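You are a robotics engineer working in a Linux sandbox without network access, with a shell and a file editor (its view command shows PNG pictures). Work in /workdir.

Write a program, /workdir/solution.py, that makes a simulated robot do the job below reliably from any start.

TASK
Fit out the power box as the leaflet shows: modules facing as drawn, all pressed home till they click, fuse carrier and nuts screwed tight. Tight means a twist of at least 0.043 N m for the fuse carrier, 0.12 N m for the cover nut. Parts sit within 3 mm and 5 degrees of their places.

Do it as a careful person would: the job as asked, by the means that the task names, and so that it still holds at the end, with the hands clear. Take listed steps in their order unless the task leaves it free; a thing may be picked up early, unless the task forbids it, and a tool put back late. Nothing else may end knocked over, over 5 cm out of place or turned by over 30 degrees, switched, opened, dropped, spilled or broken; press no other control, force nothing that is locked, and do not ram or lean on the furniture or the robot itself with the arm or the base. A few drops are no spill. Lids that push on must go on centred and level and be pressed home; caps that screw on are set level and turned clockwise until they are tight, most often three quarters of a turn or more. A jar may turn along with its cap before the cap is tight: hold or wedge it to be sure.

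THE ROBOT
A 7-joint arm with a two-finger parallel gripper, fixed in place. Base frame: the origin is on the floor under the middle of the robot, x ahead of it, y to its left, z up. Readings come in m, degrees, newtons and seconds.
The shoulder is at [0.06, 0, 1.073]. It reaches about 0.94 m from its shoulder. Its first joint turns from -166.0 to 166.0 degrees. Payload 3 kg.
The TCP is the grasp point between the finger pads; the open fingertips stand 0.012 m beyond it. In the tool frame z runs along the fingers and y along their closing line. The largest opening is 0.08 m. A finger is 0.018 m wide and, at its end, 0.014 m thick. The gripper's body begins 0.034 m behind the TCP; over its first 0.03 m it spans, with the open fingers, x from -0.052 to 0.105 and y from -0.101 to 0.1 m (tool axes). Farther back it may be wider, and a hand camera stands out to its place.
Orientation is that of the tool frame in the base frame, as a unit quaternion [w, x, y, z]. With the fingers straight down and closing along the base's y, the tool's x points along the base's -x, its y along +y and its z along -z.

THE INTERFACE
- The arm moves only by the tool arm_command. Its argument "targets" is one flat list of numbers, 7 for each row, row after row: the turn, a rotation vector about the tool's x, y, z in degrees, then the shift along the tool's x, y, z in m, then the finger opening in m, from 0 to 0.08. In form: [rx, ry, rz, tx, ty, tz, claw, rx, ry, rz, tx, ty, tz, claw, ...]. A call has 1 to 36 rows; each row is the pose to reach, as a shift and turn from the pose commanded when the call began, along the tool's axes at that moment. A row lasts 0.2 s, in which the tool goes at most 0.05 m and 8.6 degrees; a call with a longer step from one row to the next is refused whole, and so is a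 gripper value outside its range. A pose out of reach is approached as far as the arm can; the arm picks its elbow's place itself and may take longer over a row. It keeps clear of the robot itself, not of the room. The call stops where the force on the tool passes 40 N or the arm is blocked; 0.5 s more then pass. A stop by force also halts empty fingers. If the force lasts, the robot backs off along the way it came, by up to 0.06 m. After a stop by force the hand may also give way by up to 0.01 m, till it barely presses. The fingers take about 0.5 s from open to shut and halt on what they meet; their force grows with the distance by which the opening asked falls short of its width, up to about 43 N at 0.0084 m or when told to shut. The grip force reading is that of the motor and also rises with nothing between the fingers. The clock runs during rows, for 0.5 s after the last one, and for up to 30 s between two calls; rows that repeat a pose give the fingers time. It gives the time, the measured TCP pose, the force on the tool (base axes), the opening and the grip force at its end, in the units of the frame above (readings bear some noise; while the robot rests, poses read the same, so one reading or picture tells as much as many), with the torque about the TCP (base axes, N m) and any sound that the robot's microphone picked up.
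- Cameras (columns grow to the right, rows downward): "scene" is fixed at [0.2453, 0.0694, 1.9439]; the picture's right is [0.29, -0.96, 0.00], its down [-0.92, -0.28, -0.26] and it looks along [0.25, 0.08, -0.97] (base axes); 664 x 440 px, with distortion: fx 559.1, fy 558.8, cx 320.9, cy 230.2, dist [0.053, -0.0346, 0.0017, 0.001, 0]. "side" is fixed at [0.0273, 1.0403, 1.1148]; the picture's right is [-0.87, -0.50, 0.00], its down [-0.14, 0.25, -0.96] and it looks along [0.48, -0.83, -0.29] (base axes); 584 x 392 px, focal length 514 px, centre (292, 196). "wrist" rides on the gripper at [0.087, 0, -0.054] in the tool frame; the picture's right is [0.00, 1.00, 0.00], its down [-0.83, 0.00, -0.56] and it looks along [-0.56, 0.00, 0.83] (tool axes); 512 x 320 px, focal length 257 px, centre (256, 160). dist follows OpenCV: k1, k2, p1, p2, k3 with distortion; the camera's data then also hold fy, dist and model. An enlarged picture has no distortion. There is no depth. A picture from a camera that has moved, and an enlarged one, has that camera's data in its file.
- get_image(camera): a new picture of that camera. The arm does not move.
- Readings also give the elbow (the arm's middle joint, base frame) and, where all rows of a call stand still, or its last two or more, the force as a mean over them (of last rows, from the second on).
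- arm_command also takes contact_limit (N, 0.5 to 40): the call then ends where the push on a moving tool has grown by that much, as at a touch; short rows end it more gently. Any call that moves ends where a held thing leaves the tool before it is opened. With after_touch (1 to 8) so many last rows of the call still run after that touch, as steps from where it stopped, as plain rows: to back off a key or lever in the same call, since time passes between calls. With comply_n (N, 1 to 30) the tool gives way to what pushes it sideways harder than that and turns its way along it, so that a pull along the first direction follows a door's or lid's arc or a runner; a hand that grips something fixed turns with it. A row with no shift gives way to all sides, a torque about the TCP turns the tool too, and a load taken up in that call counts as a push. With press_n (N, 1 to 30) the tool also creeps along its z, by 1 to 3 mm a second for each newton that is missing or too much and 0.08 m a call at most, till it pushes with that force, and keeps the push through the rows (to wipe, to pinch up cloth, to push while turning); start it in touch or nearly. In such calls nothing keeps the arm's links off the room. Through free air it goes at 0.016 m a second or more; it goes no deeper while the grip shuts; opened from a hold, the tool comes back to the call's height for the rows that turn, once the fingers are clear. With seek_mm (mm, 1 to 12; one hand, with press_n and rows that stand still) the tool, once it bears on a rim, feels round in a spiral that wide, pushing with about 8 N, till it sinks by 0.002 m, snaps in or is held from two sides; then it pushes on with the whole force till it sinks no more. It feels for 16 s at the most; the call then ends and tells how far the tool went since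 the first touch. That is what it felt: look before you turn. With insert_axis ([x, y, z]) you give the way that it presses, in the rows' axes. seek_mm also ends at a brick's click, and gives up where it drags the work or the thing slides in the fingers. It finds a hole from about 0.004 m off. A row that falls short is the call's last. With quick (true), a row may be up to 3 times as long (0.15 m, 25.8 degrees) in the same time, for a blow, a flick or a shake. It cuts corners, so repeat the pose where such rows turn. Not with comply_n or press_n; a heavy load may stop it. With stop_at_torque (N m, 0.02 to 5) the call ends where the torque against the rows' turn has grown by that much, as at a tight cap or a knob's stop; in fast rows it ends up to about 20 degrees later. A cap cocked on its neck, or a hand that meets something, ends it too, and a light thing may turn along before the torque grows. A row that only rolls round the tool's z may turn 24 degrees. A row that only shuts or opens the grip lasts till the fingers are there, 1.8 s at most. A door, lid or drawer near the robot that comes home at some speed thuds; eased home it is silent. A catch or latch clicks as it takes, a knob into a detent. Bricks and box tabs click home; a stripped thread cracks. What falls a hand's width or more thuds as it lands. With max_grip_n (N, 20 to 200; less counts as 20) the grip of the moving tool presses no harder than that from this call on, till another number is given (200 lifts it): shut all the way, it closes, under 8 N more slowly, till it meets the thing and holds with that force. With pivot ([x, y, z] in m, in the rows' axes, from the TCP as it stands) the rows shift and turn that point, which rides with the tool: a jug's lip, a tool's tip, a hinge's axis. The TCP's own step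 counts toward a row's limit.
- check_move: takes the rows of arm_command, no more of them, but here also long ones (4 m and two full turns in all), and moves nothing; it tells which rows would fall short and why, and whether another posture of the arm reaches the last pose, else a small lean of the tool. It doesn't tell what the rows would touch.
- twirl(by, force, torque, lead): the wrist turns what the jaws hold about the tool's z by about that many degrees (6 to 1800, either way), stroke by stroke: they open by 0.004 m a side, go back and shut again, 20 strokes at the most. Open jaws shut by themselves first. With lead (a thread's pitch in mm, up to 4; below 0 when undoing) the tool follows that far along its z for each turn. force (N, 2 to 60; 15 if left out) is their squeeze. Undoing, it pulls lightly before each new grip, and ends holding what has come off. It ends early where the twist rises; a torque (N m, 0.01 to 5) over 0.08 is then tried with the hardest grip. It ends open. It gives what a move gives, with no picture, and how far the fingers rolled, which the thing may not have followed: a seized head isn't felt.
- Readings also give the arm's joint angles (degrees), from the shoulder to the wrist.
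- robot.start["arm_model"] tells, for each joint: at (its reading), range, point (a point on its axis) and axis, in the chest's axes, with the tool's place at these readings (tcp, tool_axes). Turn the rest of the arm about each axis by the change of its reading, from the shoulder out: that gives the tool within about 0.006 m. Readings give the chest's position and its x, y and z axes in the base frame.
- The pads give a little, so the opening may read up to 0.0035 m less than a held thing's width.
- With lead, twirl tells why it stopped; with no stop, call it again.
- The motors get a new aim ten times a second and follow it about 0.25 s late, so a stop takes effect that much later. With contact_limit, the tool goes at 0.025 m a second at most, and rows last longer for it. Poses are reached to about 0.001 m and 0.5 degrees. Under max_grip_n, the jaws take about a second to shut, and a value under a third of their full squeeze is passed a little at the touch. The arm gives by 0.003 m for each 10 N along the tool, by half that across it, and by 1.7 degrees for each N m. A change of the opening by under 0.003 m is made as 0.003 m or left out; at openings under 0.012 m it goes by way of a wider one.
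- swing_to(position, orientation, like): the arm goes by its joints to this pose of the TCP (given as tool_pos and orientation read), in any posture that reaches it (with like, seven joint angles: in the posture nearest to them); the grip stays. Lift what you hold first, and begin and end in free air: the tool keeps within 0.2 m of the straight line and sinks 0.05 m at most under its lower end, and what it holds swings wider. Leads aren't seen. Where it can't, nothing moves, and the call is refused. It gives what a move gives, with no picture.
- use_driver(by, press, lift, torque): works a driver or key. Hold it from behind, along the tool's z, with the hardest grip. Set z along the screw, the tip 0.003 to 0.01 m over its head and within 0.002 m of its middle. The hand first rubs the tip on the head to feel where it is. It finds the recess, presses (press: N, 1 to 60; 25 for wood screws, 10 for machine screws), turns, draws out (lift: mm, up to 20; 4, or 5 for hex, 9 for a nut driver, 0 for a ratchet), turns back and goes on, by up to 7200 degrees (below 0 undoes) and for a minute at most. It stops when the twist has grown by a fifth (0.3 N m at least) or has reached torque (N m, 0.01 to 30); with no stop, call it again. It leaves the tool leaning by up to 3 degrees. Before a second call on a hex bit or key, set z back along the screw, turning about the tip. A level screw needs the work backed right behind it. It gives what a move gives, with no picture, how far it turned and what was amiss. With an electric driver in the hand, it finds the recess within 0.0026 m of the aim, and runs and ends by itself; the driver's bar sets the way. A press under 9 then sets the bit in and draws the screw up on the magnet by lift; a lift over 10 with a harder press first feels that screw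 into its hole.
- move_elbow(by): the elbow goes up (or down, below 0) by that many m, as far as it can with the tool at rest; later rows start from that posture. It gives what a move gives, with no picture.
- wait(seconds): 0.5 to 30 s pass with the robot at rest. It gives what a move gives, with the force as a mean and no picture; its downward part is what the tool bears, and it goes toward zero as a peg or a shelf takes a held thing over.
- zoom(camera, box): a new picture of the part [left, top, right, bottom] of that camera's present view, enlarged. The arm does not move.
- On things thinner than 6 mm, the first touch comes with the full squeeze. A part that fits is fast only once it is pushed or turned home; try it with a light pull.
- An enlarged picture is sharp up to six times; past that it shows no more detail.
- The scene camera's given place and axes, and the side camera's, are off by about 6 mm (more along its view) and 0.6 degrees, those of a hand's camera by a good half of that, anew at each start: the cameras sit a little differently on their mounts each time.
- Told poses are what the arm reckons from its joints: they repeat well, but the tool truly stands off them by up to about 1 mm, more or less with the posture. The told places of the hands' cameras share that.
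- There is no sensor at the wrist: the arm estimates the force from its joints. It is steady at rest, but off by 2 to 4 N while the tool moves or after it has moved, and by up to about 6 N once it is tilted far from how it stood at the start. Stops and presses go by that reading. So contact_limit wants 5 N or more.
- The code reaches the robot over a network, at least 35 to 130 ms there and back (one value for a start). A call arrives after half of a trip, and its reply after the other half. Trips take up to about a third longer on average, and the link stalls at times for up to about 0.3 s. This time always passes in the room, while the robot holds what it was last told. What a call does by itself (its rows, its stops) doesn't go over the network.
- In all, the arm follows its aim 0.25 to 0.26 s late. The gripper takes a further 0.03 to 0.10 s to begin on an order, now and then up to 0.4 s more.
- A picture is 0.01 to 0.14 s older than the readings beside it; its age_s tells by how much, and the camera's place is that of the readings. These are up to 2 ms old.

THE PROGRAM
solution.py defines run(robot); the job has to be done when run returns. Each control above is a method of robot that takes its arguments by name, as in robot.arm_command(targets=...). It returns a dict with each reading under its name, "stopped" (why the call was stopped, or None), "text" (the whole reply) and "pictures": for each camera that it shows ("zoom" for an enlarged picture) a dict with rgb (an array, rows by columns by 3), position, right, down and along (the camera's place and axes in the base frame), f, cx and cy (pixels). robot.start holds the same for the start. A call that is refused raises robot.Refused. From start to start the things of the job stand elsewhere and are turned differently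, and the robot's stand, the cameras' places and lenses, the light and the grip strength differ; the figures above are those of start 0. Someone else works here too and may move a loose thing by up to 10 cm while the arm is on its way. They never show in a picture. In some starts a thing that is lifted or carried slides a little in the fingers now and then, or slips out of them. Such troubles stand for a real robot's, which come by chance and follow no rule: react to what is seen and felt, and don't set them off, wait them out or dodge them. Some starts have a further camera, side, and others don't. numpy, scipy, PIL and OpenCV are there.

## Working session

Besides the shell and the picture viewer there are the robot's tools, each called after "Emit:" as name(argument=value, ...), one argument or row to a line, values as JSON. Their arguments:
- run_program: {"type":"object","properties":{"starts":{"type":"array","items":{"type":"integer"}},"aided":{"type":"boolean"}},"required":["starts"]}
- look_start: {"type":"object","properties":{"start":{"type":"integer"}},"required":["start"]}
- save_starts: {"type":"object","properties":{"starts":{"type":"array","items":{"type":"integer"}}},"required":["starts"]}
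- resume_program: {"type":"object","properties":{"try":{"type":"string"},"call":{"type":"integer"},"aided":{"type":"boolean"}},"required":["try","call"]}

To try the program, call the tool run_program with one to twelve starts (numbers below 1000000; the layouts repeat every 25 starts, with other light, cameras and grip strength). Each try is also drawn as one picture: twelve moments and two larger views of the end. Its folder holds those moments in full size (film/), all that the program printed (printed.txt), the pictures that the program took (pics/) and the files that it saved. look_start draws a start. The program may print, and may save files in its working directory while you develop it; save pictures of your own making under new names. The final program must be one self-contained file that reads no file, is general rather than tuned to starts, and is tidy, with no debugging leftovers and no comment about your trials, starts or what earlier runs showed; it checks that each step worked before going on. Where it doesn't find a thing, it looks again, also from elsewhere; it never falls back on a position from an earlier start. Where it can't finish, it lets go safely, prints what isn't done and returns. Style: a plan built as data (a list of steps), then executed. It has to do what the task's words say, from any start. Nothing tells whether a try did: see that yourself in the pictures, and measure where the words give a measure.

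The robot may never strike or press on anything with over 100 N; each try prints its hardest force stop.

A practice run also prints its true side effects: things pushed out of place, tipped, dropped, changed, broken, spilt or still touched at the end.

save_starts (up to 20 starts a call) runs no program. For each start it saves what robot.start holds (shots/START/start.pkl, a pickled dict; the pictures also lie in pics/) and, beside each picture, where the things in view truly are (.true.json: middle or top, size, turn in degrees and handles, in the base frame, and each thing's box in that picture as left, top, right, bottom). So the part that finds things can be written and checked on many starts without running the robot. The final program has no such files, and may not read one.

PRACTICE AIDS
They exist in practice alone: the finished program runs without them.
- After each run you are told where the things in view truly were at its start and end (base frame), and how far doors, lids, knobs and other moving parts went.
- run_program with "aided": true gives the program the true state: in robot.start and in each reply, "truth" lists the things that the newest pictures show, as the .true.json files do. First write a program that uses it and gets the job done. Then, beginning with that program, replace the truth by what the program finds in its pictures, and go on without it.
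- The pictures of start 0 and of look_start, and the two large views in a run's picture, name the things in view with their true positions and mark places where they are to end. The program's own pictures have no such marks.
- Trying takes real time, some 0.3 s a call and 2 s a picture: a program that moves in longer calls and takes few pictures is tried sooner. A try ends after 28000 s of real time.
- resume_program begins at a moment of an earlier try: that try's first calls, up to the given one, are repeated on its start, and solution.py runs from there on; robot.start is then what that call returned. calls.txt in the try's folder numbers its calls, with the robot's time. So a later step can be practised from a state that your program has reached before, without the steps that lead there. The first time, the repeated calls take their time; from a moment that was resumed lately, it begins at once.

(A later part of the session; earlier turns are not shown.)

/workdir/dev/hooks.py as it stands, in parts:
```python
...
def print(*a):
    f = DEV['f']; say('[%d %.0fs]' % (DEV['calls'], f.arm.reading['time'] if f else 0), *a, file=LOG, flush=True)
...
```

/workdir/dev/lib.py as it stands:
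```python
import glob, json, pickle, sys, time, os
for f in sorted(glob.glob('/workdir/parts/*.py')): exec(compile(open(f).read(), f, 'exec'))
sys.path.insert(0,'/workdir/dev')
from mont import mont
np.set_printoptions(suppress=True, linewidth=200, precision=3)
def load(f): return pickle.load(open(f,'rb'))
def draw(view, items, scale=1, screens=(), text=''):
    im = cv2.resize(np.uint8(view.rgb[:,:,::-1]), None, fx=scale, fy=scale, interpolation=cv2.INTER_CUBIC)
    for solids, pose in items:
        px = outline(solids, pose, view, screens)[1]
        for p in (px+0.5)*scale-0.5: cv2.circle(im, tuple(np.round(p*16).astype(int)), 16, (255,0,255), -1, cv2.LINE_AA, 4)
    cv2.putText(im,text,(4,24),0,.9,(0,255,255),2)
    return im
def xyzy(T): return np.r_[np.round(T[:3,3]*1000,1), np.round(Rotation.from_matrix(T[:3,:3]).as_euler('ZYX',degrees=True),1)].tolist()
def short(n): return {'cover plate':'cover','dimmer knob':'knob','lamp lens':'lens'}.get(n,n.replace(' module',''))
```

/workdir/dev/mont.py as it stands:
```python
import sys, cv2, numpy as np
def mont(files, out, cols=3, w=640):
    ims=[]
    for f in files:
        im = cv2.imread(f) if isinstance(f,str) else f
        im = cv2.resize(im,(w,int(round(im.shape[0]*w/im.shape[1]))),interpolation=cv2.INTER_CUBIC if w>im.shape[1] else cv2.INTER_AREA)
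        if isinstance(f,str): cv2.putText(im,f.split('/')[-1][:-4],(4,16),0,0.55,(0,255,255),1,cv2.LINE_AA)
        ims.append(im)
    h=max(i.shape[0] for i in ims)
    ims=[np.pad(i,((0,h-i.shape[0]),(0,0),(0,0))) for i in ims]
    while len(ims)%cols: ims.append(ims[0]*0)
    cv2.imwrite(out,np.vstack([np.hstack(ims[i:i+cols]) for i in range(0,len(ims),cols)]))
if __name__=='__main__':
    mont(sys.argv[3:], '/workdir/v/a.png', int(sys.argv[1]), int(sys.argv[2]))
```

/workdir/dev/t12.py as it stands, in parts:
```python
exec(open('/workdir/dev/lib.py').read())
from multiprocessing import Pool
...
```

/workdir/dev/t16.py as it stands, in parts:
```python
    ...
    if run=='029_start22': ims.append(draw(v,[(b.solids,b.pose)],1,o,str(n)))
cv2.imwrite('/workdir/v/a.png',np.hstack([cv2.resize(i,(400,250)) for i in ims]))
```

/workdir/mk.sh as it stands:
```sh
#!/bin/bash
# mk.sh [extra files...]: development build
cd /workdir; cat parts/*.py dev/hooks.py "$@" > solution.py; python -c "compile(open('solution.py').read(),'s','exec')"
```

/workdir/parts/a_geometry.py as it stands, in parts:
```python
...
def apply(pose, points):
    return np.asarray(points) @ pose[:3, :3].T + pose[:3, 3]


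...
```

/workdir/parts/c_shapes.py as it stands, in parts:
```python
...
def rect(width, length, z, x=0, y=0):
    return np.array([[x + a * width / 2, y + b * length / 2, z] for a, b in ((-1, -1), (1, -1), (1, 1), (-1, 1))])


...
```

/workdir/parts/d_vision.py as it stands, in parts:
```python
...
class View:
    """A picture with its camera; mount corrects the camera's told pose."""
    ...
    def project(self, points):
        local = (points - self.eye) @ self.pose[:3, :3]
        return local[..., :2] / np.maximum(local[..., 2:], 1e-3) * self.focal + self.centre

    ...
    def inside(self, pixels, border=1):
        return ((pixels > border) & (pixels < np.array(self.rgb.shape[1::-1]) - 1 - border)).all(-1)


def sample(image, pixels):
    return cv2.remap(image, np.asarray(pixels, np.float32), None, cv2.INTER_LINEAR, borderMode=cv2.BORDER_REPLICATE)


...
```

```bash
cd /workdir && cat parts/c_shapes.py parts/d_vision.py
```

```text
# ---------------------------------------------------------------- shapes

def rect(width, length, z, x=0, y=0):
    return np.array([[x + a * width / 2, y + b * length / 2, z] for a, b in ((-1, -1), (1, -1), (1, 1), (-1, 1))])


def disc(diameter, z, x=0, y=0, corners=24):
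    angle = np.arange(corners) * 2 * np.pi / corners
    return np.c_[x + diameter / 2 * np.cos(angle), y + diameter / 2 * np.sin(angle), np.full(corners, z)]


class Solid:
    """A convex piece lofted through rings (bottom first); a single ring is a flat marking."""

    def __init__(self, paint, *rings, rounding=0.0):
        rings = np.array(rings, float) / 1000
        ahead = np.roll(rings, -1, 1)
        self.paint, self.rounding, self.flat = paint, rounding / 1000, len(rings) == 1
        self.points = rings.reshape(-1, 3)
        ends = rings[[0, -1]]
        bottom, top = unit(np.cross(ends[:, 1] - ends[:, 0], ends[:, 2] - ends[:, 1]))
        sides = unit(np.cross(ahead[:-1] - rings[:-1], rings[1:] - rings[:-1]))
        row = np.ones((1,) + rings.shape[1:])
        bands = np.concatenate([row * (bottom if self.flat else -bottom), sides, row * top])
        around = np.stack([rings, ahead, bands[:-1], bands[1:]], 2)
        upward = np.stack([rings[:-1], rings[1:], sides, np.roll(sides, 1, 1)], 2)
        self.edges = np.concatenate([around, upward]).reshape(-1, 4, 3)     # two ends and two face normals each
        walls = unit(np.cross(ahead - rings, top)) if self.flat else sides
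        self.normals = np.vstack([top, -bottom, walls.reshape(-1, 3)])
        self.offsets = (self.normals @ self.points.T).max(1) + self.rounding + 1e-5

    def distance(self, eye, rays, shrink=0.0):
        """After how many of their lengths some rays meet the piece (infinite where they miss it), and its normals there."""
        rate = rays @ self.normals.T
        share = (self.offsets - shrink - self.normals @ eye) / np.where(abs(rate) < 1e-12, 1e-12, rate)
        enter, leave = np.where(rate < 0, share, 0), np.where(rate >= 0, share, np.inf).min(1)
        return np.where(enter.max(1) < leave, enter.max(1), np.inf), self.normals[enter.argmax(1)]

    def moved(self, pose):
        solid, turned_by = copy(self), pose[:3, :3].T
        solid.points, solid.normals = apply(pose, self.points), self.normals @ turned_by
        solid.edges = np.concatenate([apply(pose, self.edges[:, :2]), self.edges[:, 2:] @ turned_by], 1)
        solid.offsets = self.offsets + solid.normals @ pose[:3, 3]
        return solid

    def hides(self, eye, points):
        return np.zeros(len(points), bool) if self.flat else self.distance(eye, points - eye, 0.0004)[0] < 1


def slab(paint, width, length, low, high, rounding=0.0):
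    size = width - 2 * rounding, length - 2 * rounding
    return Solid(paint, rect(*size, low + rounding), rect(*size, high - rounding), rounding=rounding)


def turned(paint, *profile, x=0):
    """A round piece from (diameter, height) pairs."""
    return Solid(paint, *[disc(diameter, z, x) for diameter, z in profile])


def module(width, paint, *details):
    body = Solid("body", rect(width - 8.7, 32.3, -20), rect(width - 5.1, 35.9, -16), rect(width - 5.1, 35.9, 0))
    return [body, slab(paint, width, 45, 0, 12, rounding=1), *details]


def rocker(paint, mark):
    def sloping(ring):
        return ring + np.outer(ring[:, 1], [0, 0, 0.083])
    return [Solid(paint, rect(16.6, 35.1, 11), sloping(rect(16.6, 35.1, 13.45)), rounding=0.6),
            Solid(mark, sloping(rect(8, 3.2, 14.2, y=-13.5)))]


FACE = 12.3
BACK_ROW = [shift(x, .039, 0) for x in (-.069, -.0345, 0, .0345, .069)]
FRONT_ROW = [shift((i - 3.5) * .023, -.039, 0) for i in range(8)]
STUDS = [shift(x, 0, 0) for x in (-.108, .108)]
SLOTS = [Solid("black", rect(width, 36.2, 0.05, *place[:2, 3] * 1000))
         for place, width in zip(BACK_ROW + FRONT_ROW, [40.2, 17.2] * 2 + [40.2] + [17.2] * 8)]
BOX_TOP = [Solid("metal", rect(243.3, 163.2, 0)), *SLOTS]
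BOX_HEIGHT = 0.045
TABLE = rect(1.2, 0.7, -BOX_HEIGHT, y=0.095)        # its corners, from the box that is screwed to it

SHAPES = {
    "socket": module(45, "white", *[Solid("black", disc(d, FACE, x, y)) for d, x, y in ((8.6, 0, 11), (6.3, 9.5, -9), (6.3, -9.5, -9))]),
    "dimmer": module(45, "white", *[Solid("black", disc(1.9, FACE, *Rz(a)[:2, 0] * 18, 8)) for a in range(-30, 211, 40)],
                     turned("metal", (6, 12), (6, 19.6), (4.4, 21))),
    "switch": module(22, "white", *rocker("white", "red")),
    "main switch": module(22, "red", *rocker("red", "white")),
    "fuse": module(22, "gloss", Solid("black", disc(6.8, 12.1))),
    "blank": module(22, "grey"),
    "lamp": module(22, "green", turned("white", (6, 12), (6, 16.6), (4.4, 18))),
    "charger": module(22, "blue", *[Solid(paint, rect(w, h, z, y=y)) for y in (8.5, -8.5)
                                    for paint, w, h, z in (("black", 13, 6, FACE), ("white", 10.3, 2.3, FACE + .1))]),
    "data": module(22, "yellow", Solid("black", rect(12.9, 9.8, FACE, y=2.3)), Solid("black", rect(6, 4.4, FACE, y=-5))),
    "carrier": [turned("black", (14.8, 0), (16, 0.6), (16, 15.4), (14.8, 16)), turned("white", (4.2, -22), (6, -20.5), (6, 0))],
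    "lens": [turned("orange", (13.5, 0), (13.5, 7.8), (12.9, 11.3), (7, 12.5))],
    "knob": [turned("grey", (23.4, 0), (23.4, 8.8), (22.3, 14.8), (12, 15.8))],
    "nut": [turned("brass", (17.5, 0), (17.5, 10.6), (16.2, 13.8), (8, 14.8))],
    "cover": [slab("cream", 244, 164, 0, 8), *[Solid("gap", rect(185.2, 46.8, 8.05, y=y)) for y in (39, -39)],
              *[Solid("black", disc(5.5, 8.05, x)) for x in (108, -108)], slab("cream", 98, 12, 8, 26)],
    "cover's bars": [Solid("cream", rect(w, h, 0, x, y), rect(w, h, 8, x, y)) for w, h, x, y in
                     ((244, 20, 0, 72), (244, 32, 0, 0), (244, 20, 0, -72), (30, 164, 107, 0), (30, 164, -107, 0))],
    "rack": [slab("wood", 230, 44, -28, 0, rounding=1), Solid("black", disc(7.5, 0.05))],
    "box": [slab("metal", 244, 164, -45, 0), *SLOTS, slab("metal", 292, 24, -45, -42), slab("metal", 278, 10, -42, -39),
            *[turned("metal", (5, 0), (5, 17), x=x) for x in (-108, 108)]],
    "leaflet": [Solid("gap", rect(420, 297, -4, y=148.5), rect(420, 297, 0, y=148.5))],
    "easel": [Solid("gap", rect(424, 190, 0, y=98), rect(424, 190, 6, y=98))],
    "finger": [Solid("gap", rect(18, 14, -6, y=7), rect(18, 14, 12, y=7)),
               Solid("gap", rect(22, 19, -34, y=17.5), rect(22, 19, -6, y=17.5))],
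}
BLOCKS = {kind: np.array([block(s.points.min(0) * 1000 - s.rounding * 1000, s.points.max(0) * 1000 + s.rounding * 1000)
                          for s in solids if not s.flat]) for kind, solids in SHAPES.items()}
CORNERS = {kind: np.vstack([s.points + s.rounding * np.sign(s.points - s.points.mean(0)) for s in solids if not s.flat])
           for kind, solids in SHAPES.items()}

SQUARE = ("socket", "dimmer")
NARROW = ("blank", "switch", "main switch", "fuse", "lamp", "charger", "data")
CAPS = ("lens", "knob", "nut")
ROUND = ("carrier", *CAPS)
FACINGS = {**dict.fromkeys(SQUARE, (0, 90, 180, 270)), **dict.fromkeys(("switch", "main switch", "data"), (0, 180))}    # unlike turns


@dataclass(eq=False)
class Thing:
    kind: str
    pose: np.ndarray
    likelihood: float = 0.0
    mounted: bool = False
    studied: bool = False       # for a cap: it was seen from straight above, so it is known how it lies

    @property
    def solids(self):
        return SHAPES[self.kind]

    @property
    def blocks(self):
        return self.pose @ BLOCKS[self.kind]

    @property
    def corners(self):
        return apply(self.pose, CORNERS[self.kind])

    @property
    def middle(self):
        return apply(self.pose, (CORNERS[self.kind].min(0) + CORNERS[self.kind].max(0)) / 2)

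    @property
    def floor(self):
        return self.corners[:, 2].min()

    @property
    def radius(self):
        return norm(self.corners - self.middle, axis=1).max()

    @property
    def tilt(self):
        return np.degrees(np.arccos(np.clip(self.pose[2, 2], -1, 1)))


def overlap(first, second):
    """How deep two things would be in each other."""
    return -gaps(first.blocks, second.blocks).min()


def resting(kind, turned_by):
    """A thing's pose, turned so, with its middle over the origin and its lowest point at height 0."""
    thing = Thing(kind, turned_by)
    return shift(*-thing.middle[:2], -thing.floor) @ turned_by


def fingers(tool, opening):
    return [Thing("finger", tool @ Rz(side) @ shift(0, opening / 2, 0)) for side in (0, 180)]

# ---------------------------------------------------------------- seeing

class View:
    """A picture with its camera; mount corrects the camera's told pose."""

    def __init__(self, picture, mount):
        self.rgb = picture["rgb"].astype(np.float32)
        self.focal, self.centre = picture["f"], np.array([picture["cx"], picture["cy"]]) - 0.5
        self.told = shift(picture["position"])
        self.told[:3, :3] = Rotation.from_matrix(np.c_[picture["right"], picture["down"], picture["along"]]).as_matrix()
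        self.pose = self.told @ mount
        self.eye = self.pose[:3, 3]
        self.image = cv2.GaussianBlur(np.sqrt(self.rgb + 8), (0, 0), 0.8)
        red, green, blue = 2 * np.log(self.image).transpose(2, 0, 1)
        self.tints = np.dstack([(red + green + blue) / 3, green - (red + blue) / 2, (red - blue) / 2])

    def project(self, points):
        local = (points - self.eye) @ self.pose[:3, :3]
        return local[..., :2] / np.maximum(local[..., 2:], 1e-3) * self.focal + self.centre

    def rays(self, pixels):
        slope = (pixels - self.centre) / self.focal
        return np.concatenate([slope, np.ones_like(slope[..., :1])], -1) @ self.pose[:3, :3].T

    def scale(self, point):
        """Pixels per mm at a point."""
        return self.focal / max((point - self.eye) @ self.pose[:3, 2], 0.01) / 1000

    def on_level(self, pixels, height):
        rays = self.rays(pixels)
        return self.eye + rays * (height - self.eye[2]) / np.minimum(rays[..., 2:], -1e-3)

    def inside(self, pixels, border=1):
        return ((pixels > border) & (pixels < np.array(self.rgb.shape[1::-1]) - 1 - border)).all(-1)


def sample(image, pixels):
    return cv2.remap(image, np.asarray(pixels, np.float32), None, cv2.INTER_LINEAR, borderMode=cv2.BORDER_REPLICATE)


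def outline(solids, pose, view, screens=()):
    """Points on a shape's visible edges, their pixels and the edges' normals in the picture.

    screens are things that may stand in the way.
    """
    eye = apply(inv(pose), view.eye)
    points, along, owner = [], [], []
    for index, solid in enumerate(solids):
        a, b, left, right = solid.edges.transpose(1, 0, 2)
        ray = unit(eye - a)
        facing_left, facing_right = (left * ray).sum(1), (right * ray).sum(1)
        rim = (facing_left > 0) != (facing_right > 0)
        sharp = solid.flat | ((left * right).sum(1) < 0.6) & (solid.rounding == 0)
        drawn = rim | sharp & (np.minimum(facing_left, facing_right) > 0.1)
        bulge = unit(left * abs(facing_right)[:, None] + right * abs(facing_left)[:, None]) * solid.rounding
        length = norm(view.project(apply(pose, a)) - view.project(apply(pose, b)), axis=1)
        count = np.where(drawn, np.clip(np.round(length / 5), 1, 80), 0).astype(int)
        i = np.repeat(np.arange(len(a)), count)
        share = (np.arange(len(i)) - np.repeat(np.cumsum(count) - count, count) + 0.5) / count[i]
        points.append(a[i] + share[:, None] * (b - a)[i] + bulge[i])
        along.append(unit(b - a)[i])
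        owner.append(np.full(len(i), index))
    points, along, owner = np.vstack(points), np.vstack(along), np.concatenate(owner)
    pixels = view.project(apply(pose, points))
    seen = view.inside(pixels, 3)
    for index, solid in enumerate(solids):
        seen &= ~solid.hides(eye, points) | (owner == index)
    for screen in screens:
        back = inv(screen.pose)
        for solid in screen.solids:
            seen &= ~solid.hides(apply(back, view.eye), apply(back @ pose, points))
    tangent = unit(view.project(apply(pose, points + 1e-4 * along)) - pixels)
    return points[seen], pixels[seen], (tangent[:, ::-1] * [1, -1])[seen]


def find_edges(view, pixels, normals, reach):
    """The nearest clear colour step along each normal: its offset in pixels and how clear it is (0 to 1)."""
    steps = np.arange(-int(reach) - 2, int(reach) + 3)
    line = pixels[:, None] + normals[:, None] * steps[:, None]
    aside = (normals[:, ::-1] * [1.5, -1.5])[:, None]
    profile = sum(sample(view.image, line + k * aside) for k in (-1, 0, 1)) / 3
    slope = norm(profile[:, 2:] - profile[:, :-2], axis=2)
    before, peak, after = slope[:, :-2], slope[:, 1:-1], slope[:, 2:]
    clear = peak ** 2 / (peak ** 2 + 0.6 ** 2) * ((peak >= before) & (peak > after))
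    best = (clear * np.sqrt(peak) * np.exp(-0.7 * (steps[2:-2] / reach) ** 2)).argmax(1)
    before, peak, after, clear = (v[np.arange(len(best)), best] for v in (before, peak, after, clear))
    return steps[2:-2][best] + np.clip(0.5 * (after - before) / np.maximum(2 * peak - before - after, 1e-6), -0.5, 0.5), clear


def refine(solids, pose, view, spread, reaches, screens=(), axes=np.eye(4)):
    """Fits a shape's pose to the edges in a view; also tells what share of its edges is there.

    spread says how far it may be off along and about some axes (m, radians); reaches are in pixels.
    """
    origin, weights, total = shift(pose[:3, 3] - axes[:3, 3]) @ axes, np.asarray(spread, float) ** -2, np.zeros(6)
    local = inv(origin) @ pose
    for reach in reaches:
        points, pixels, normals = outline(solids, pose, view, screens)
        if len(points) < 12:
            return pose, 0.0
        offset, clear = find_edges(view, pixels, normals, reach)
        moved = [view.project(apply(origin @ motion(total + d) @ local, points)) for d in np.eye(6) * 1e-5]
        slopes = ((moved - pixels) * normals).sum(2) / 1e-5
        step = np.zeros(6)
        for share in (1, 0.6, 0.35, 0.25):
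            trust = slopes * clear / (1 + ((offset - step @ slopes) / max(share * reach, 0.6)) ** 2) ** 2 / 4
            step = np.linalg.solve(trust @ slopes.T + np.diag(weights), trust @ offset - total * weights)
        total += step
        pose = origin @ motion(total) @ local
    return pose, float(np.mean(clear * (abs(offset - step @ slopes) < 1.5)))


def edge_maps(image, slack, blind=False):
    """For each of eight directions, how clear an edge lies within some pixels of each place; blind pixels tell nothing."""
    dy, dx = np.gradient(image, axis=(0, 1))
    xx, xy, yy = (dx * dx).sum(2), (dx * dy).sum(2), (dy * dy).sum(2)
    size = 2 * int(np.ceil(slack)) + 1
    maps = []
    for angle in np.arange(8) * np.pi / 4:
        power = np.maximum((xx - yy) * np.cos(angle) + 2 * xy * np.sin(angle) - 0.3 * (xx + yy), 0)
        clear = np.float32(np.minimum(power / (power + 0.06), np.where(blind, 0.45, 1)))
        near = cv2.dilate(clear, cv2.getStructuringElement(cv2.MORPH_ELLIPSE, (size, size)))
        maps.append(np.pad(cv2.blur(near, (size, size))[1:-1, 1:-1], 1, constant_values=0.35))
    return np.array(maps)


def search(solids, turns, spots, view, maps, screens=()):
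    """Tries a shape in each of some turns at each of some spots; gives a (score, pose) for each turn, best first."""
    middle, corner = spots.mean(0), np.array(maps.shape[:0:-1])[:, None, None] - 1
    local = np.float32((spots - middle) @ view.pose[:3, :3]).T[:, :, None]
    hits = []
    for pose in shift(middle) @ turns:
        points, _, normals = outline(solids, pose, view, screens)
        skip = len(points) // 80 + 1
        seen = local + np.float32(apply(inv(view.pose) @ pose, points[::skip])).T[:, None]
        column, row = np.clip(np.int32(seen[:2] / seen[2] * view.focal + view.centre[:, None, None] + 0.5), 0, corner)
        scores = (maps[np.int32(np.round(heading(normals[::skip]) / 22.5)) % 8, row, column] - 0.4).sum(1) * skip
        hits.append((scores.max(), shift(spots[scores.argmax()] - middle) @ pose))
    return sorted(hits, key=lambda hit: -hit[0])


def find_box(view, guess, span, yaws):
    """Searches the level plane round a guess for the pattern of the box's slots; gives the pose and the likeness."""
    cell = 0.003 if span > 0.1 else 0.001
    half = np.round(np.array([.118, .078]) / cell).astype(int)
    pattern = np.ones(2 * half[::-1] + 1, np.float32)
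    for slot in SLOTS:
        cv2.fillConvexPoly(pattern, np.int32((slot.points[:, :2] / cell + half) * 16), 0, shift=4)
    nx, ny = half + int(span / cell)
    y, x = np.mgrid[-ny:ny + 1, -nx:nx + 1] * cell
    grey, found = view.image.mean(2), []
    for frame in guess @ Rz(yaws):
        flat = sample(grey, view.project(apply(frame, np.dstack([x, y, 0 * x]))))
        _, likeness, _, corner = cv2.minMaxLoc(cv2.matchTemplate(flat, pattern, cv2.TM_CCOEFF_NORMED))
        found.append((frame @ shift(*(corner + half - [nx, ny]) * cell, 0), likeness))
    return max(found, key=lambda hit: hit[1])


def calibrate(sightings, box):
    """The camera's mount and the box's pose that agree best with (told camera pose, box as seen from it) pairs."""
    def misfit(x):
        rows = [change(box @ motion(x[6:]), told @ motion(x[:6]) @ seen) * [1, 1, 1, .25, .25, .25] for told, seen in sightings]
        return np.r_[np.ravel(rows), x[:6] * 0.03, x[9:11] * 0.3] * 1000
    fit = least_squares(misfit, np.zeros(12), loss="soft_l1", f_scale=0.5)
    return motion(fit.x[:6]), box @ motion(fit.x[6:]), abs(fit.fun).max() / 1000
```

```bash
cd /workdir && cat parts/e_recognise.py
```

```text
# ---------------------------------------------------------------- telling things apart

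PAINTS = {      # brightness against the table's and its spread; greenness and warmth against grey (all logarithms)
    "table": (-.1, .4, .10, 0), "metal": (0, .8, 0, 0), "cream": (.3, .35, 0, .08), "white": (.42, .3, 0, .03),
    "grey": (.05, .3, 0, 0), "gloss": (-.5, .4, 0, 0), "body": (-.52, .3, -.01, 0), "black": (-.85, .45, 0, 0),
    "blue": (-.25, .35, -.03, -.41), "green": (-.25, .35, .44, -.05), "red": (-.35, .35, -.45, .55),
    "yellow": (-.05, .35, .45, .68), "wood": (0, .4, .03, .26), "orange": (-.3, .4, .22, .84), "brass": (-.2, .6, .45, .75),
}
FAMILIES = [    # kinds of one outline, and the ways that it can lie, each with the range of turns that look different
    (NARROW, [(np.eye(4), 180), (Ry(81), 360), (Rx(76), 360), (Rx(180), 180)]),
    (SQUARE, [(np.eye(4), 90), (Ry(81), 360), (Rx(180), 90)]),
    *[((kind,), [(np.eye(4), 1), (Ry(90), 360), (Rx(180), 1)]) for kind in ROUND],
]
FINDABLE = {"carrier": 350, "lens": 250, "nut": 300, "knob": 330, "cover": 9000, "rack": 12000,      # least likelihoods
            **dict.fromkeys(NARROW, 800), **dict.fromkeys(SQUARE, 1400)}
LEVELS = {"box": (0, .008, .012), "cover": (.008,), "rack": (0,)}       # heights at which a fallen part may lie on these
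LEVEL, LEANING = (.003, .003, .0001, .01, .01, .1), (.003, .003, .002, .12, .12, .1)      # spreads of a resting thing's pose


def misfit(tints, paint, upward=1.0):
    """How unlike a paint some pixels are; the less a face is turned upward, the darker and greener it shows."""
    if paint not in PAINTS:
        return np.ones(tints.shape[:-1])
    (light, spread, *hue), shade = PAINTS[paint], np.clip(1 - upward, 0, 1)
    hue, seen = np.array(hue), tints[..., 1:] + PAINTS["table"][2:] - np.multiply.outer(shade ** 2, [0.06, -0.02])
    strength = np.clip(seen @ hue / (hue @ hue + 1e-9), 0.6, 1.3)
    off = ((seen - strength[..., None] * hue) ** 2).sum(-1) / (0.03 + 0.15 * norm(hue)) ** 2
    return np.log(spread / 0.35) + np.log1p(off + ((tints[..., 0] - light + 0.55 * shade) / spread) ** 2)


def balance(view, table):
    """Makes a view's tints relative to the table's, as bright as the table is in this view."""
    view.tints -= table
    bare = misfit(view.tints, "table") < 1.2
    if bare.mean() > 0.15:
        view.tints[..., 0] -= np.median(view.tints[bare, 0])
    return view


def in_line(things, view, point, radius):
    """Those things that may show near a point in the view."""
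    ray = unit(point - view.eye)
    return [thing for thing in things if norm(np.cross(thing.middle - view.eye, ray)) < thing.radius + 1.5 * radius]


def edge_gain(solids, pose, view, others):
    """By how many mm the edges of a shape that are there outweigh those that are missing."""
    _, pixels, normals = outline(solids, pose, view, others)
    if not len(pixels):
        return 0.0
    offset, clear = find_edges(view, pixels, normals, 2)
    return (clear * (abs(offset) < 1.5) - 0.4).sum() * 5 / view.scale(pose[:3, 3])


def likeliest(guesses, view, others):
    """Of some things in about one place, the one that best explains the colours and edges there."""
    scale, pixels = view.scale(guesses[0].middle), np.vstack([view.project(thing.corners) for thing in guesses])
    step, size = max(round(0.7 * scale), 1), np.array(view.rgb.shape[1::-1])
    low, high = np.clip([pixels.min(0), pixels.max(0) + 1], 0, size).astype(int)
    row, column = np.mgrid[low[1]:high[1]:step, low[0]:high[0]:step].reshape(2, -1)
    tints, rays = view.tints[row, column], view.rays(np.c_[column, row])

    def painted(things, depth, cost):
        for thing in things:
            eye, local = apply(inv(thing.pose), view.eye), rays @ thing.pose[:3, :3]
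            for solid in thing.solids:
                distance, normals = solid.distance(eye, local)
                i = distance < depth
                depth[i], cost[i] = distance[i], misfit(tints[i], solid.paint, normals[i] @ thing.pose[2, :3])
        return depth, cost

    depth, cost = painted(others, np.full(len(rays), 1e3), misfit(tints, "table"))
    for thing in guesses:
        colours = (cost - painted([thing], depth.copy(), cost.copy())[1]).sum() * (step / scale) ** 2
        thing.likelihood = colours + 8 * edge_gain(thing.solids, thing.pose, view, others)
    return max(guesses, key=lambda thing: thing.likelihood)


def fit(solids, pose, view, others, spread=LEVEL, reaches=(3, 2, 1.2, 0)):
    """As refine, with reaches in mm."""
    scale = view.scale(pose[:3, 3])
    return refine(solids, pose, view, spread, [max(reach * scale, 2) for reach in reaches], others)[0]


def has_hole(thing, view):
    """Whether the middle of a module's face is darker than the rest of it."""
    middle, around = (sample(view.tints, view.project(apply(thing.pose, disc(d, 12) / 1000))[None])[0, :, 0] for d in (4, 15))
    return np.median(middle) < np.median(around) - 0.12


def is_open(cap, view):
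    """Whether the rim of a hole shows all round in the upper end of a standing cap."""
    rim = view.project(apply(cap.pose, disc(0.0065, CORNERS[cap.kind][:, 2].max() * (cap.tilt < 90))))
    return np.percentile(find_edges(view, rim, unit(rim - rim.mean(0)), view.scale(cap.middle))[1], 25) > 0.6


def faces_right(thing, view, others):
    """Whether no other facing suits a module's markings clearly better."""
    guesses = [Thing(thing.kind, thing.pose @ Rz(yaw)) for yaw in FACINGS.get(thing.kind, (0,))]
    return likeliest(guesses, view, others).likelihood < guesses[0].likelihood + 100


def family_of(kind):
    return next(set(family) for family, _ in FAMILIES if kind in family)


def identify(thing, view, others, kinds):
    """A thing with its kind and facing chosen among those that have its outline, and fitted with all its details."""
    alike = sorted({thing.kind, *family_of(thing.kind) & set(kinds)})
    thing = likeliest([Thing(kind, thing.pose @ Rz(yaw)) for kind in alike for yaw in FACINGS.get(kind, (0,))], view, others)
    thing = likeliest([thing, Thing(thing.kind, fit(thing.solids, thing.pose, view, others, reaches=(2, 1.2, 0)))], view, others)
    if thing.kind in ROUND and 25 < thing.tilt < 155:
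        thing.pose = shift(thing.pose[:3, 3]) @ Rz(heading(thing.pose[:, 2])) @ Ry(thing.tilt)
    if thing.kind in ("fuse", "blank") and thing.tilt < 20:
        thing.kind = "fuse" if has_hole(thing, view) else "blank"
    return thing


def patch(middle, span, step):
    line = np.arange(-round(span / step), round(span / step) + 1) * step
    return np.array([[x, y, 0] for x in line for y in line]) + middle


def explained(view, things, border):
    """Where a view is expected to show the edges of known things, or the insides of their holes."""
    mask = np.zeros(view.rgb.shape[:2], np.uint8)
    for thing in things:
        for pixel in outline(thing.solids, thing.pose, view, [other for other in things if other is not thing])[1]:
            cv2.circle(mask, np.int32(np.round(pixel)), border, 1, -1)
        for hole in SLOTS if thing.kind == "box" else []:
            if not any(other.mounted and apart(other.pose, thing.pose @ shift(hole.points.mean(0)))[0] < 0.001 for other in things):
                cv2.fillConvexPoly(mask, np.int32(view.project(apply(thing.pose, hole.points))), 1)
    return mask > 0


def recognise(view, spot, span, kinds, others, rests_tried=None):
    """The likeliest thing of these kinds that rests within some span of a spot."""
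    others = in_line(others, view, spot, span + 0.035)
    maps = edge_maps(view.image, 1.5 * view.scale(spot), explained(view, others, 3))
    spots, found = patch(spot, span, 0.002), []
    for family, rests in FAMILIES:
        wanted, core = [kind for kind in family if kind in kinds], SHAPES[family[0]][:2]
        if not wanted:
            continue
        poses = [fit(core, pose, view, others) for rest, turns in rests[:rests_tried] for _, pose in
                 search(core, Rz(np.arange(0, turns, 10)) @ resting(family[0], rest), spots, view, maps, others)[:2]]
        for pose in sorted(poses, key=lambda pose: -edge_gain(core, pose, view, others))[:3]:
            leaning = Thing(family[0], fit(core, pose, view, others, LEANING))
            if leaning.tilt > 20 and edge_gain(core, leaning.pose, view, others) > edge_gain(core, pose, view, others) + 20:
                ray = leaning.middle - view.eye
                pose = shift(ray * (spot[2] - leaning.floor) / ray[2]) @ leaning.pose
            found.append(likeliest([Thing(kind, pose) for kind in wanted], view, others))
    return identify(max(found, key=lambda thing: thing.likelihood), view, others, kinds)


def relocate(thing, view, span, others):
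    """A thing where it shows now, if it has shifted by up to some span but not turned."""
    others = in_line(others, view, thing.middle, span + thing.radius)
    maps = edge_maps(view.image, 1.5 * view.scale(thing.middle), explained(view, others, 3))
    _, pose = search(thing.solids, (shift(-thing.middle) @ thing.pose)[None], patch(thing.middle, span, 0.002), view, maps, others)[0]
    return likeliest([Thing(thing.kind, fit(thing.solids, pose, view, others, (.003, .003, .0001, .001, .001, .001)))], view, others)


def find_on(base, views, kinds, others):
    """Things of these kinds that may lie on the box, the cover or the rack: found in one view, their heights in another."""
    first, second = views
    rows, height = ((0,), 0) if base.kind == "rack" else ((-.055, 0, .055), 0.008)
    for spot in apply(base.pose, [[x, y, height] for x in (-.09, -.03, .03, .09) for y in rows]):
        thing = recognise(first, spot, 0.032, kinds, others)
        if thing.likelihood > FINDABLE[thing.kind] / 3:
            ray, near = thing.middle - first.eye, in_line(others, second, thing.middle, 0.04)
            poses = shift(np.outer(base.pose[2, 3] + np.arange(-0.021, 0.03, 0.0015) - thing.floor, ray / ray[2])) @ thing.pose
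            poses = sorted(poses, key=lambda pose: -edge_gain(thing.solids, pose, second, near))[:4]
            seen = likeliest([Thing(thing.kind, fit(thing.solids, pose, second, near, reaches=(2, 1.2, 0))) for pose in poses], second, near)
            seen.likelihood = np.sqrt(max(seen.likelihood, 0) * thing.likelihood)
            lifts = [lift for level in LEVELS[base.kind] if abs(lift := base.pose[2, 3] + level - seen.floor) < 0.004]
            seen.pose = shift(ray / ray[2] * min(lifts, key=abs, default=0)) @ seen.pose
            if all(norm(seen.middle - other.middle) > 0.012 for other in others if other is not base):
                yield seen


def find_flat(kind, view, spots, others, lean=0):
    """Searches a wide view for the cover or the rack, lying at one of some spots and leaning by up to so much."""
    leans = [Rx(x) @ Ry(y) for x, y in product(range(-lean, lean + 1, 12), repeat=2) if np.hypot(x, y) <= lean]
    turns = np.concatenate([Rz(np.arange(0, 180, 4)) @ leaning @ resting(kind, np.eye(4)) for leaning in leans])
    hits = search(SHAPES[kind], turns, spots, view, edge_maps(view.image, 2))[:6 + lean]
    spread = (.006, .006, .01, .1, .1, .05) if lean else (.006, .006, .0001, .001, .001, .05)
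    poses = [fit(SHAPES[kind], pose, view, others, spread, (8, 5, 0)) for _, pose in hits]
    return max((likeliest([Thing(kind, pose)], view, others) for pose in poses), key=lambda thing: thing.likelihood)


def refit_cover(cover, view, others, table):
    """The cover as it lies in a close view: flat on the table at that height, or leaning on something."""
    leans = ((0, 0, 0), (12, 0, .017), (-12, 0, .017), (20, 0, .028), (-20, 0, .028), (0, 9, .019), (0, -9, .019))
    poses = [fit(cover.solids, up(lift) @ cover.pose @ Rx(x) @ Ry(y), view, others, (.01, .01, .01, .1, .1, .05), (10, 7, 4, 2, 0))
             for x, y, lift in leans]
    pose = max(poses, key=lambda pose: edge_gain(cover.solids, pose, view, others))
    if Thing("cover", pose).tilt < 2 and pose[2, 3] < table + 0.004:
        pose = fit(cover.solids, shift(*pose[:2, 3], table) @ Rz(heading(pose[:, 0])), view, others, (.004, .004, .0001, .002, .002, .03))
    return likeliest([Thing("cover", pose)], view, others)


def find_leaflet(view, box, others):
    """The leaflet and the foot of its easel, by the outline that it cuts out of the table's green."""
    green = cv2.GaussianBlur(np.clip(view.tints[..., 1], -0.08, -0.02) * 40, (0, 0), 1)[..., None]
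    spots = apply(box, patch([0, 0.25, -BOX_HEIGHT], 0.25, 0.005))
    turns = Rz(heading(box[:, 0]) + np.arange(-30, 31, 2)) @ Rx(60)
    _, pose = search(SHAPES["leaflet"], turns, spots, view, edge_maps(green, 2), others)[0]
    return [Thing("leaflet", pose, mounted=True), Thing("easel", pose @ Rx(-60), mounted=True)]


def silhouettes(view, things, border):
    mask = np.zeros(view.rgb.shape[:2], np.uint8)
    for thing in things:
        for solid in thing.solids:
            cv2.fillConvexPoly(mask, cv2.convexHull(np.int32(np.round(view.project(apply(thing.pose, solid.points))))), 1)
    return cv2.dilate(mask, np.ones((2 * border + 1,) * 2, np.uint8)) > 0


def oddest_spot(view, box, things, tried):
    """The pixel where the table in a wide view shows most of what no known thing explains, and how much."""
    smooth = cv2.medianBlur(np.uint8(view.image * 15), 41) / 15
    oddness = np.clip(norm(view.image - smooth, axis=2) - 0.8, 0, 1.5) + np.clip(misfit(view.tints, "table") - 1.8, 0, 1)
    table = np.zeros(oddness.shape, np.uint8)
    cv2.fillConvexPoly(table, np.int32(view.project(apply(box, TABLE))), 1)
    oddness *= (cv2.erode(table, np.ones((7, 7), np.uint8)) > 0) & ~silhouettes(view, things, 3)
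    for pixel in tried:
        cv2.circle(oddness, np.int32(pixel), 8, 0, -1)
    _, most, _, pixel = cv2.minMaxLoc(cv2.GaussianBlur(oddness, (0, 0), 3))
    return np.array(pixel, float), most
```

```bash
cd /workdir && ls v | head -80 | tr '\n' ' '; ls shots | tr '\n' ' '; ls shots/3 shots/3/pics; ls dev
```

```text
a.png b.png sc0.png sc12.png sc18.png sc6.png 0 1 10 11 12 13 14 15 16 17 18 19 2 20 21 22 23 24 25 26 27 28 29 3 30 31 32 33 34 35 36 37 38 39 4 5 6 7 8 9 shots/3:
pics
start.pkl

shots/3/pics:
000_scene.json
000_scene.png
000_scene.true.json
000_side.json
000_side.png
000_side.true.json
000_wrist.json
000_wrist.png
000_wrist.true.json
_resume.py
_x.py
base.py
boxes.pkl
cal0.pkl
collect.py
cr.py
cs.py
ed.py
g1.py
h1.py
hooks.py
kin_test.py
lib.py
m1.py
m2.py
m3.py
m4.py
m5.py
m6.py
mont.py
ov.py
px.py
r1.py
r2.py
r3.py
r4.py
res.py
s1.py
sl.sh
sm.sh
t1.py
t10.py
t11.py
t12.py
t13.py
t14.py
t15.py
t16.py
t17.py
t18.py
t19.py
t2.py
t20.py
t3.py
t4.py
t5.py
t6.py
t7.py
t8.py
t9.py
tools.py
truthfits.pkl
vis.py
x1.py
x2.py
x3.py
x4.py
```

```bash
cd /workdir && cat > dev/t21.py <<'E'
exec(open('/workdir/dev/lib.py').read())
ims=[]
for run in sorted(glob.glob('/workdir/runs/03[02]_start*')):
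    try: st,things,op,calls=load(run+'/state00.pkl')
    except Exception as e: print(run,e); continue
    L=[t for t in things if t['kind']=='leaflet'][0]['pose']
    best=None
    for p in sorted(glob.glob(run+'/p00[0-3]*.pkl')):
        d=load(p); v=View(d,st['mount'])
        c=v.project(apply(L,rect(.42,.297,0,y=.1485)))
        if v.inside(c,-25).all():
            a=cv2.contourArea(np.float32(c))
            if best is None or a>best[0]: best=(a,v)
    if best is None: print(run,'none'); continue
    v=best[1]; y,x=np.mgrid[297:0:-1,-210:210]/1000
    im=np.uint8(sample(v.rgb,v.project(apply(L,np.dstack([x,y,0*x])))))[:,:,::-1].copy()
    cv2.putText(im,run.split('_')[-1],(4,20),0,.6,(0,0,255),2); ims.append(im)
print(len(ims))
ims=ims[:12]
while len(ims)%4: ims.append(0*ims[0])
cv2.imwrite('/workdir/v/a.png',np.vstack([np.hstack(ims[i:i+4]) for i in range(0,len(ims),4)]))
E
OMP_NUM_THREADS=1 python dev/t21.py
```

```text
/workdir/runs/030_start46 none
/workdir/runs/030_start48 none
/workdir/runs/030_start49 none
/workdir/runs/032_start53 none
/workdir/runs/032_start54 none
/workdir/runs/032_start56 none
/workdir/runs/032_start57 none
/workdir/runs/032_start58 none
/workdir/runs/032_start59 none
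/workdir/runs/032_start60 none
/workdir/runs/032_start62 none
13
```

View /workdir/v/a.png

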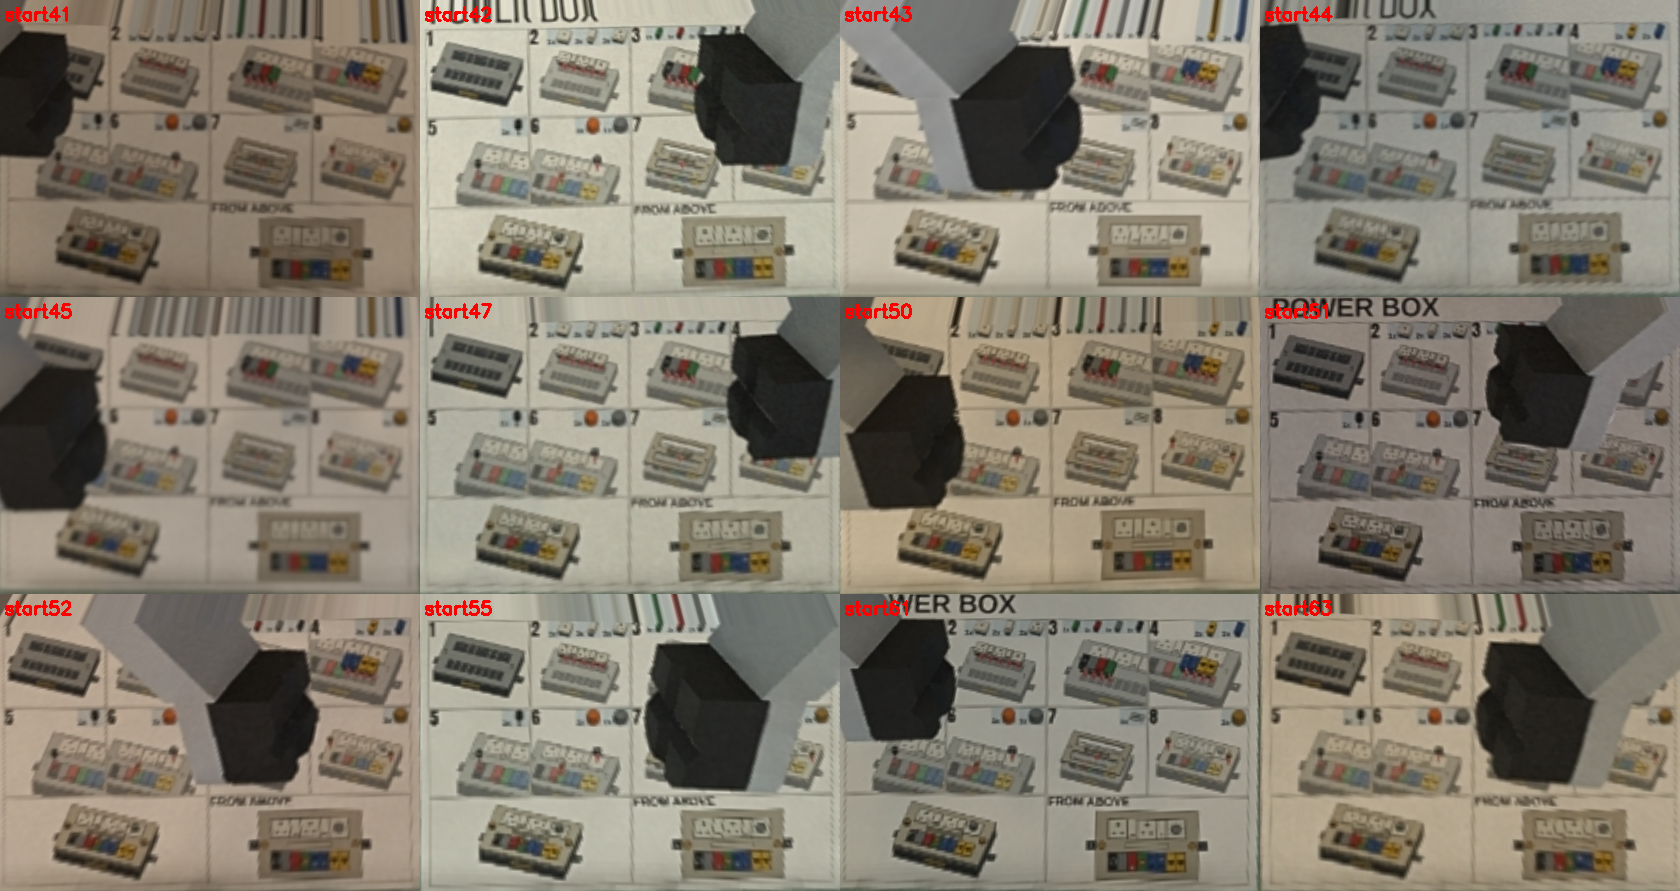

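```bash
cd /workdir && ./mk.sh && df -h /workdir | tail -1 && du -sh runs
```

```text
/dev/vda        252G   21G   61G  25% /
19G	runs
```

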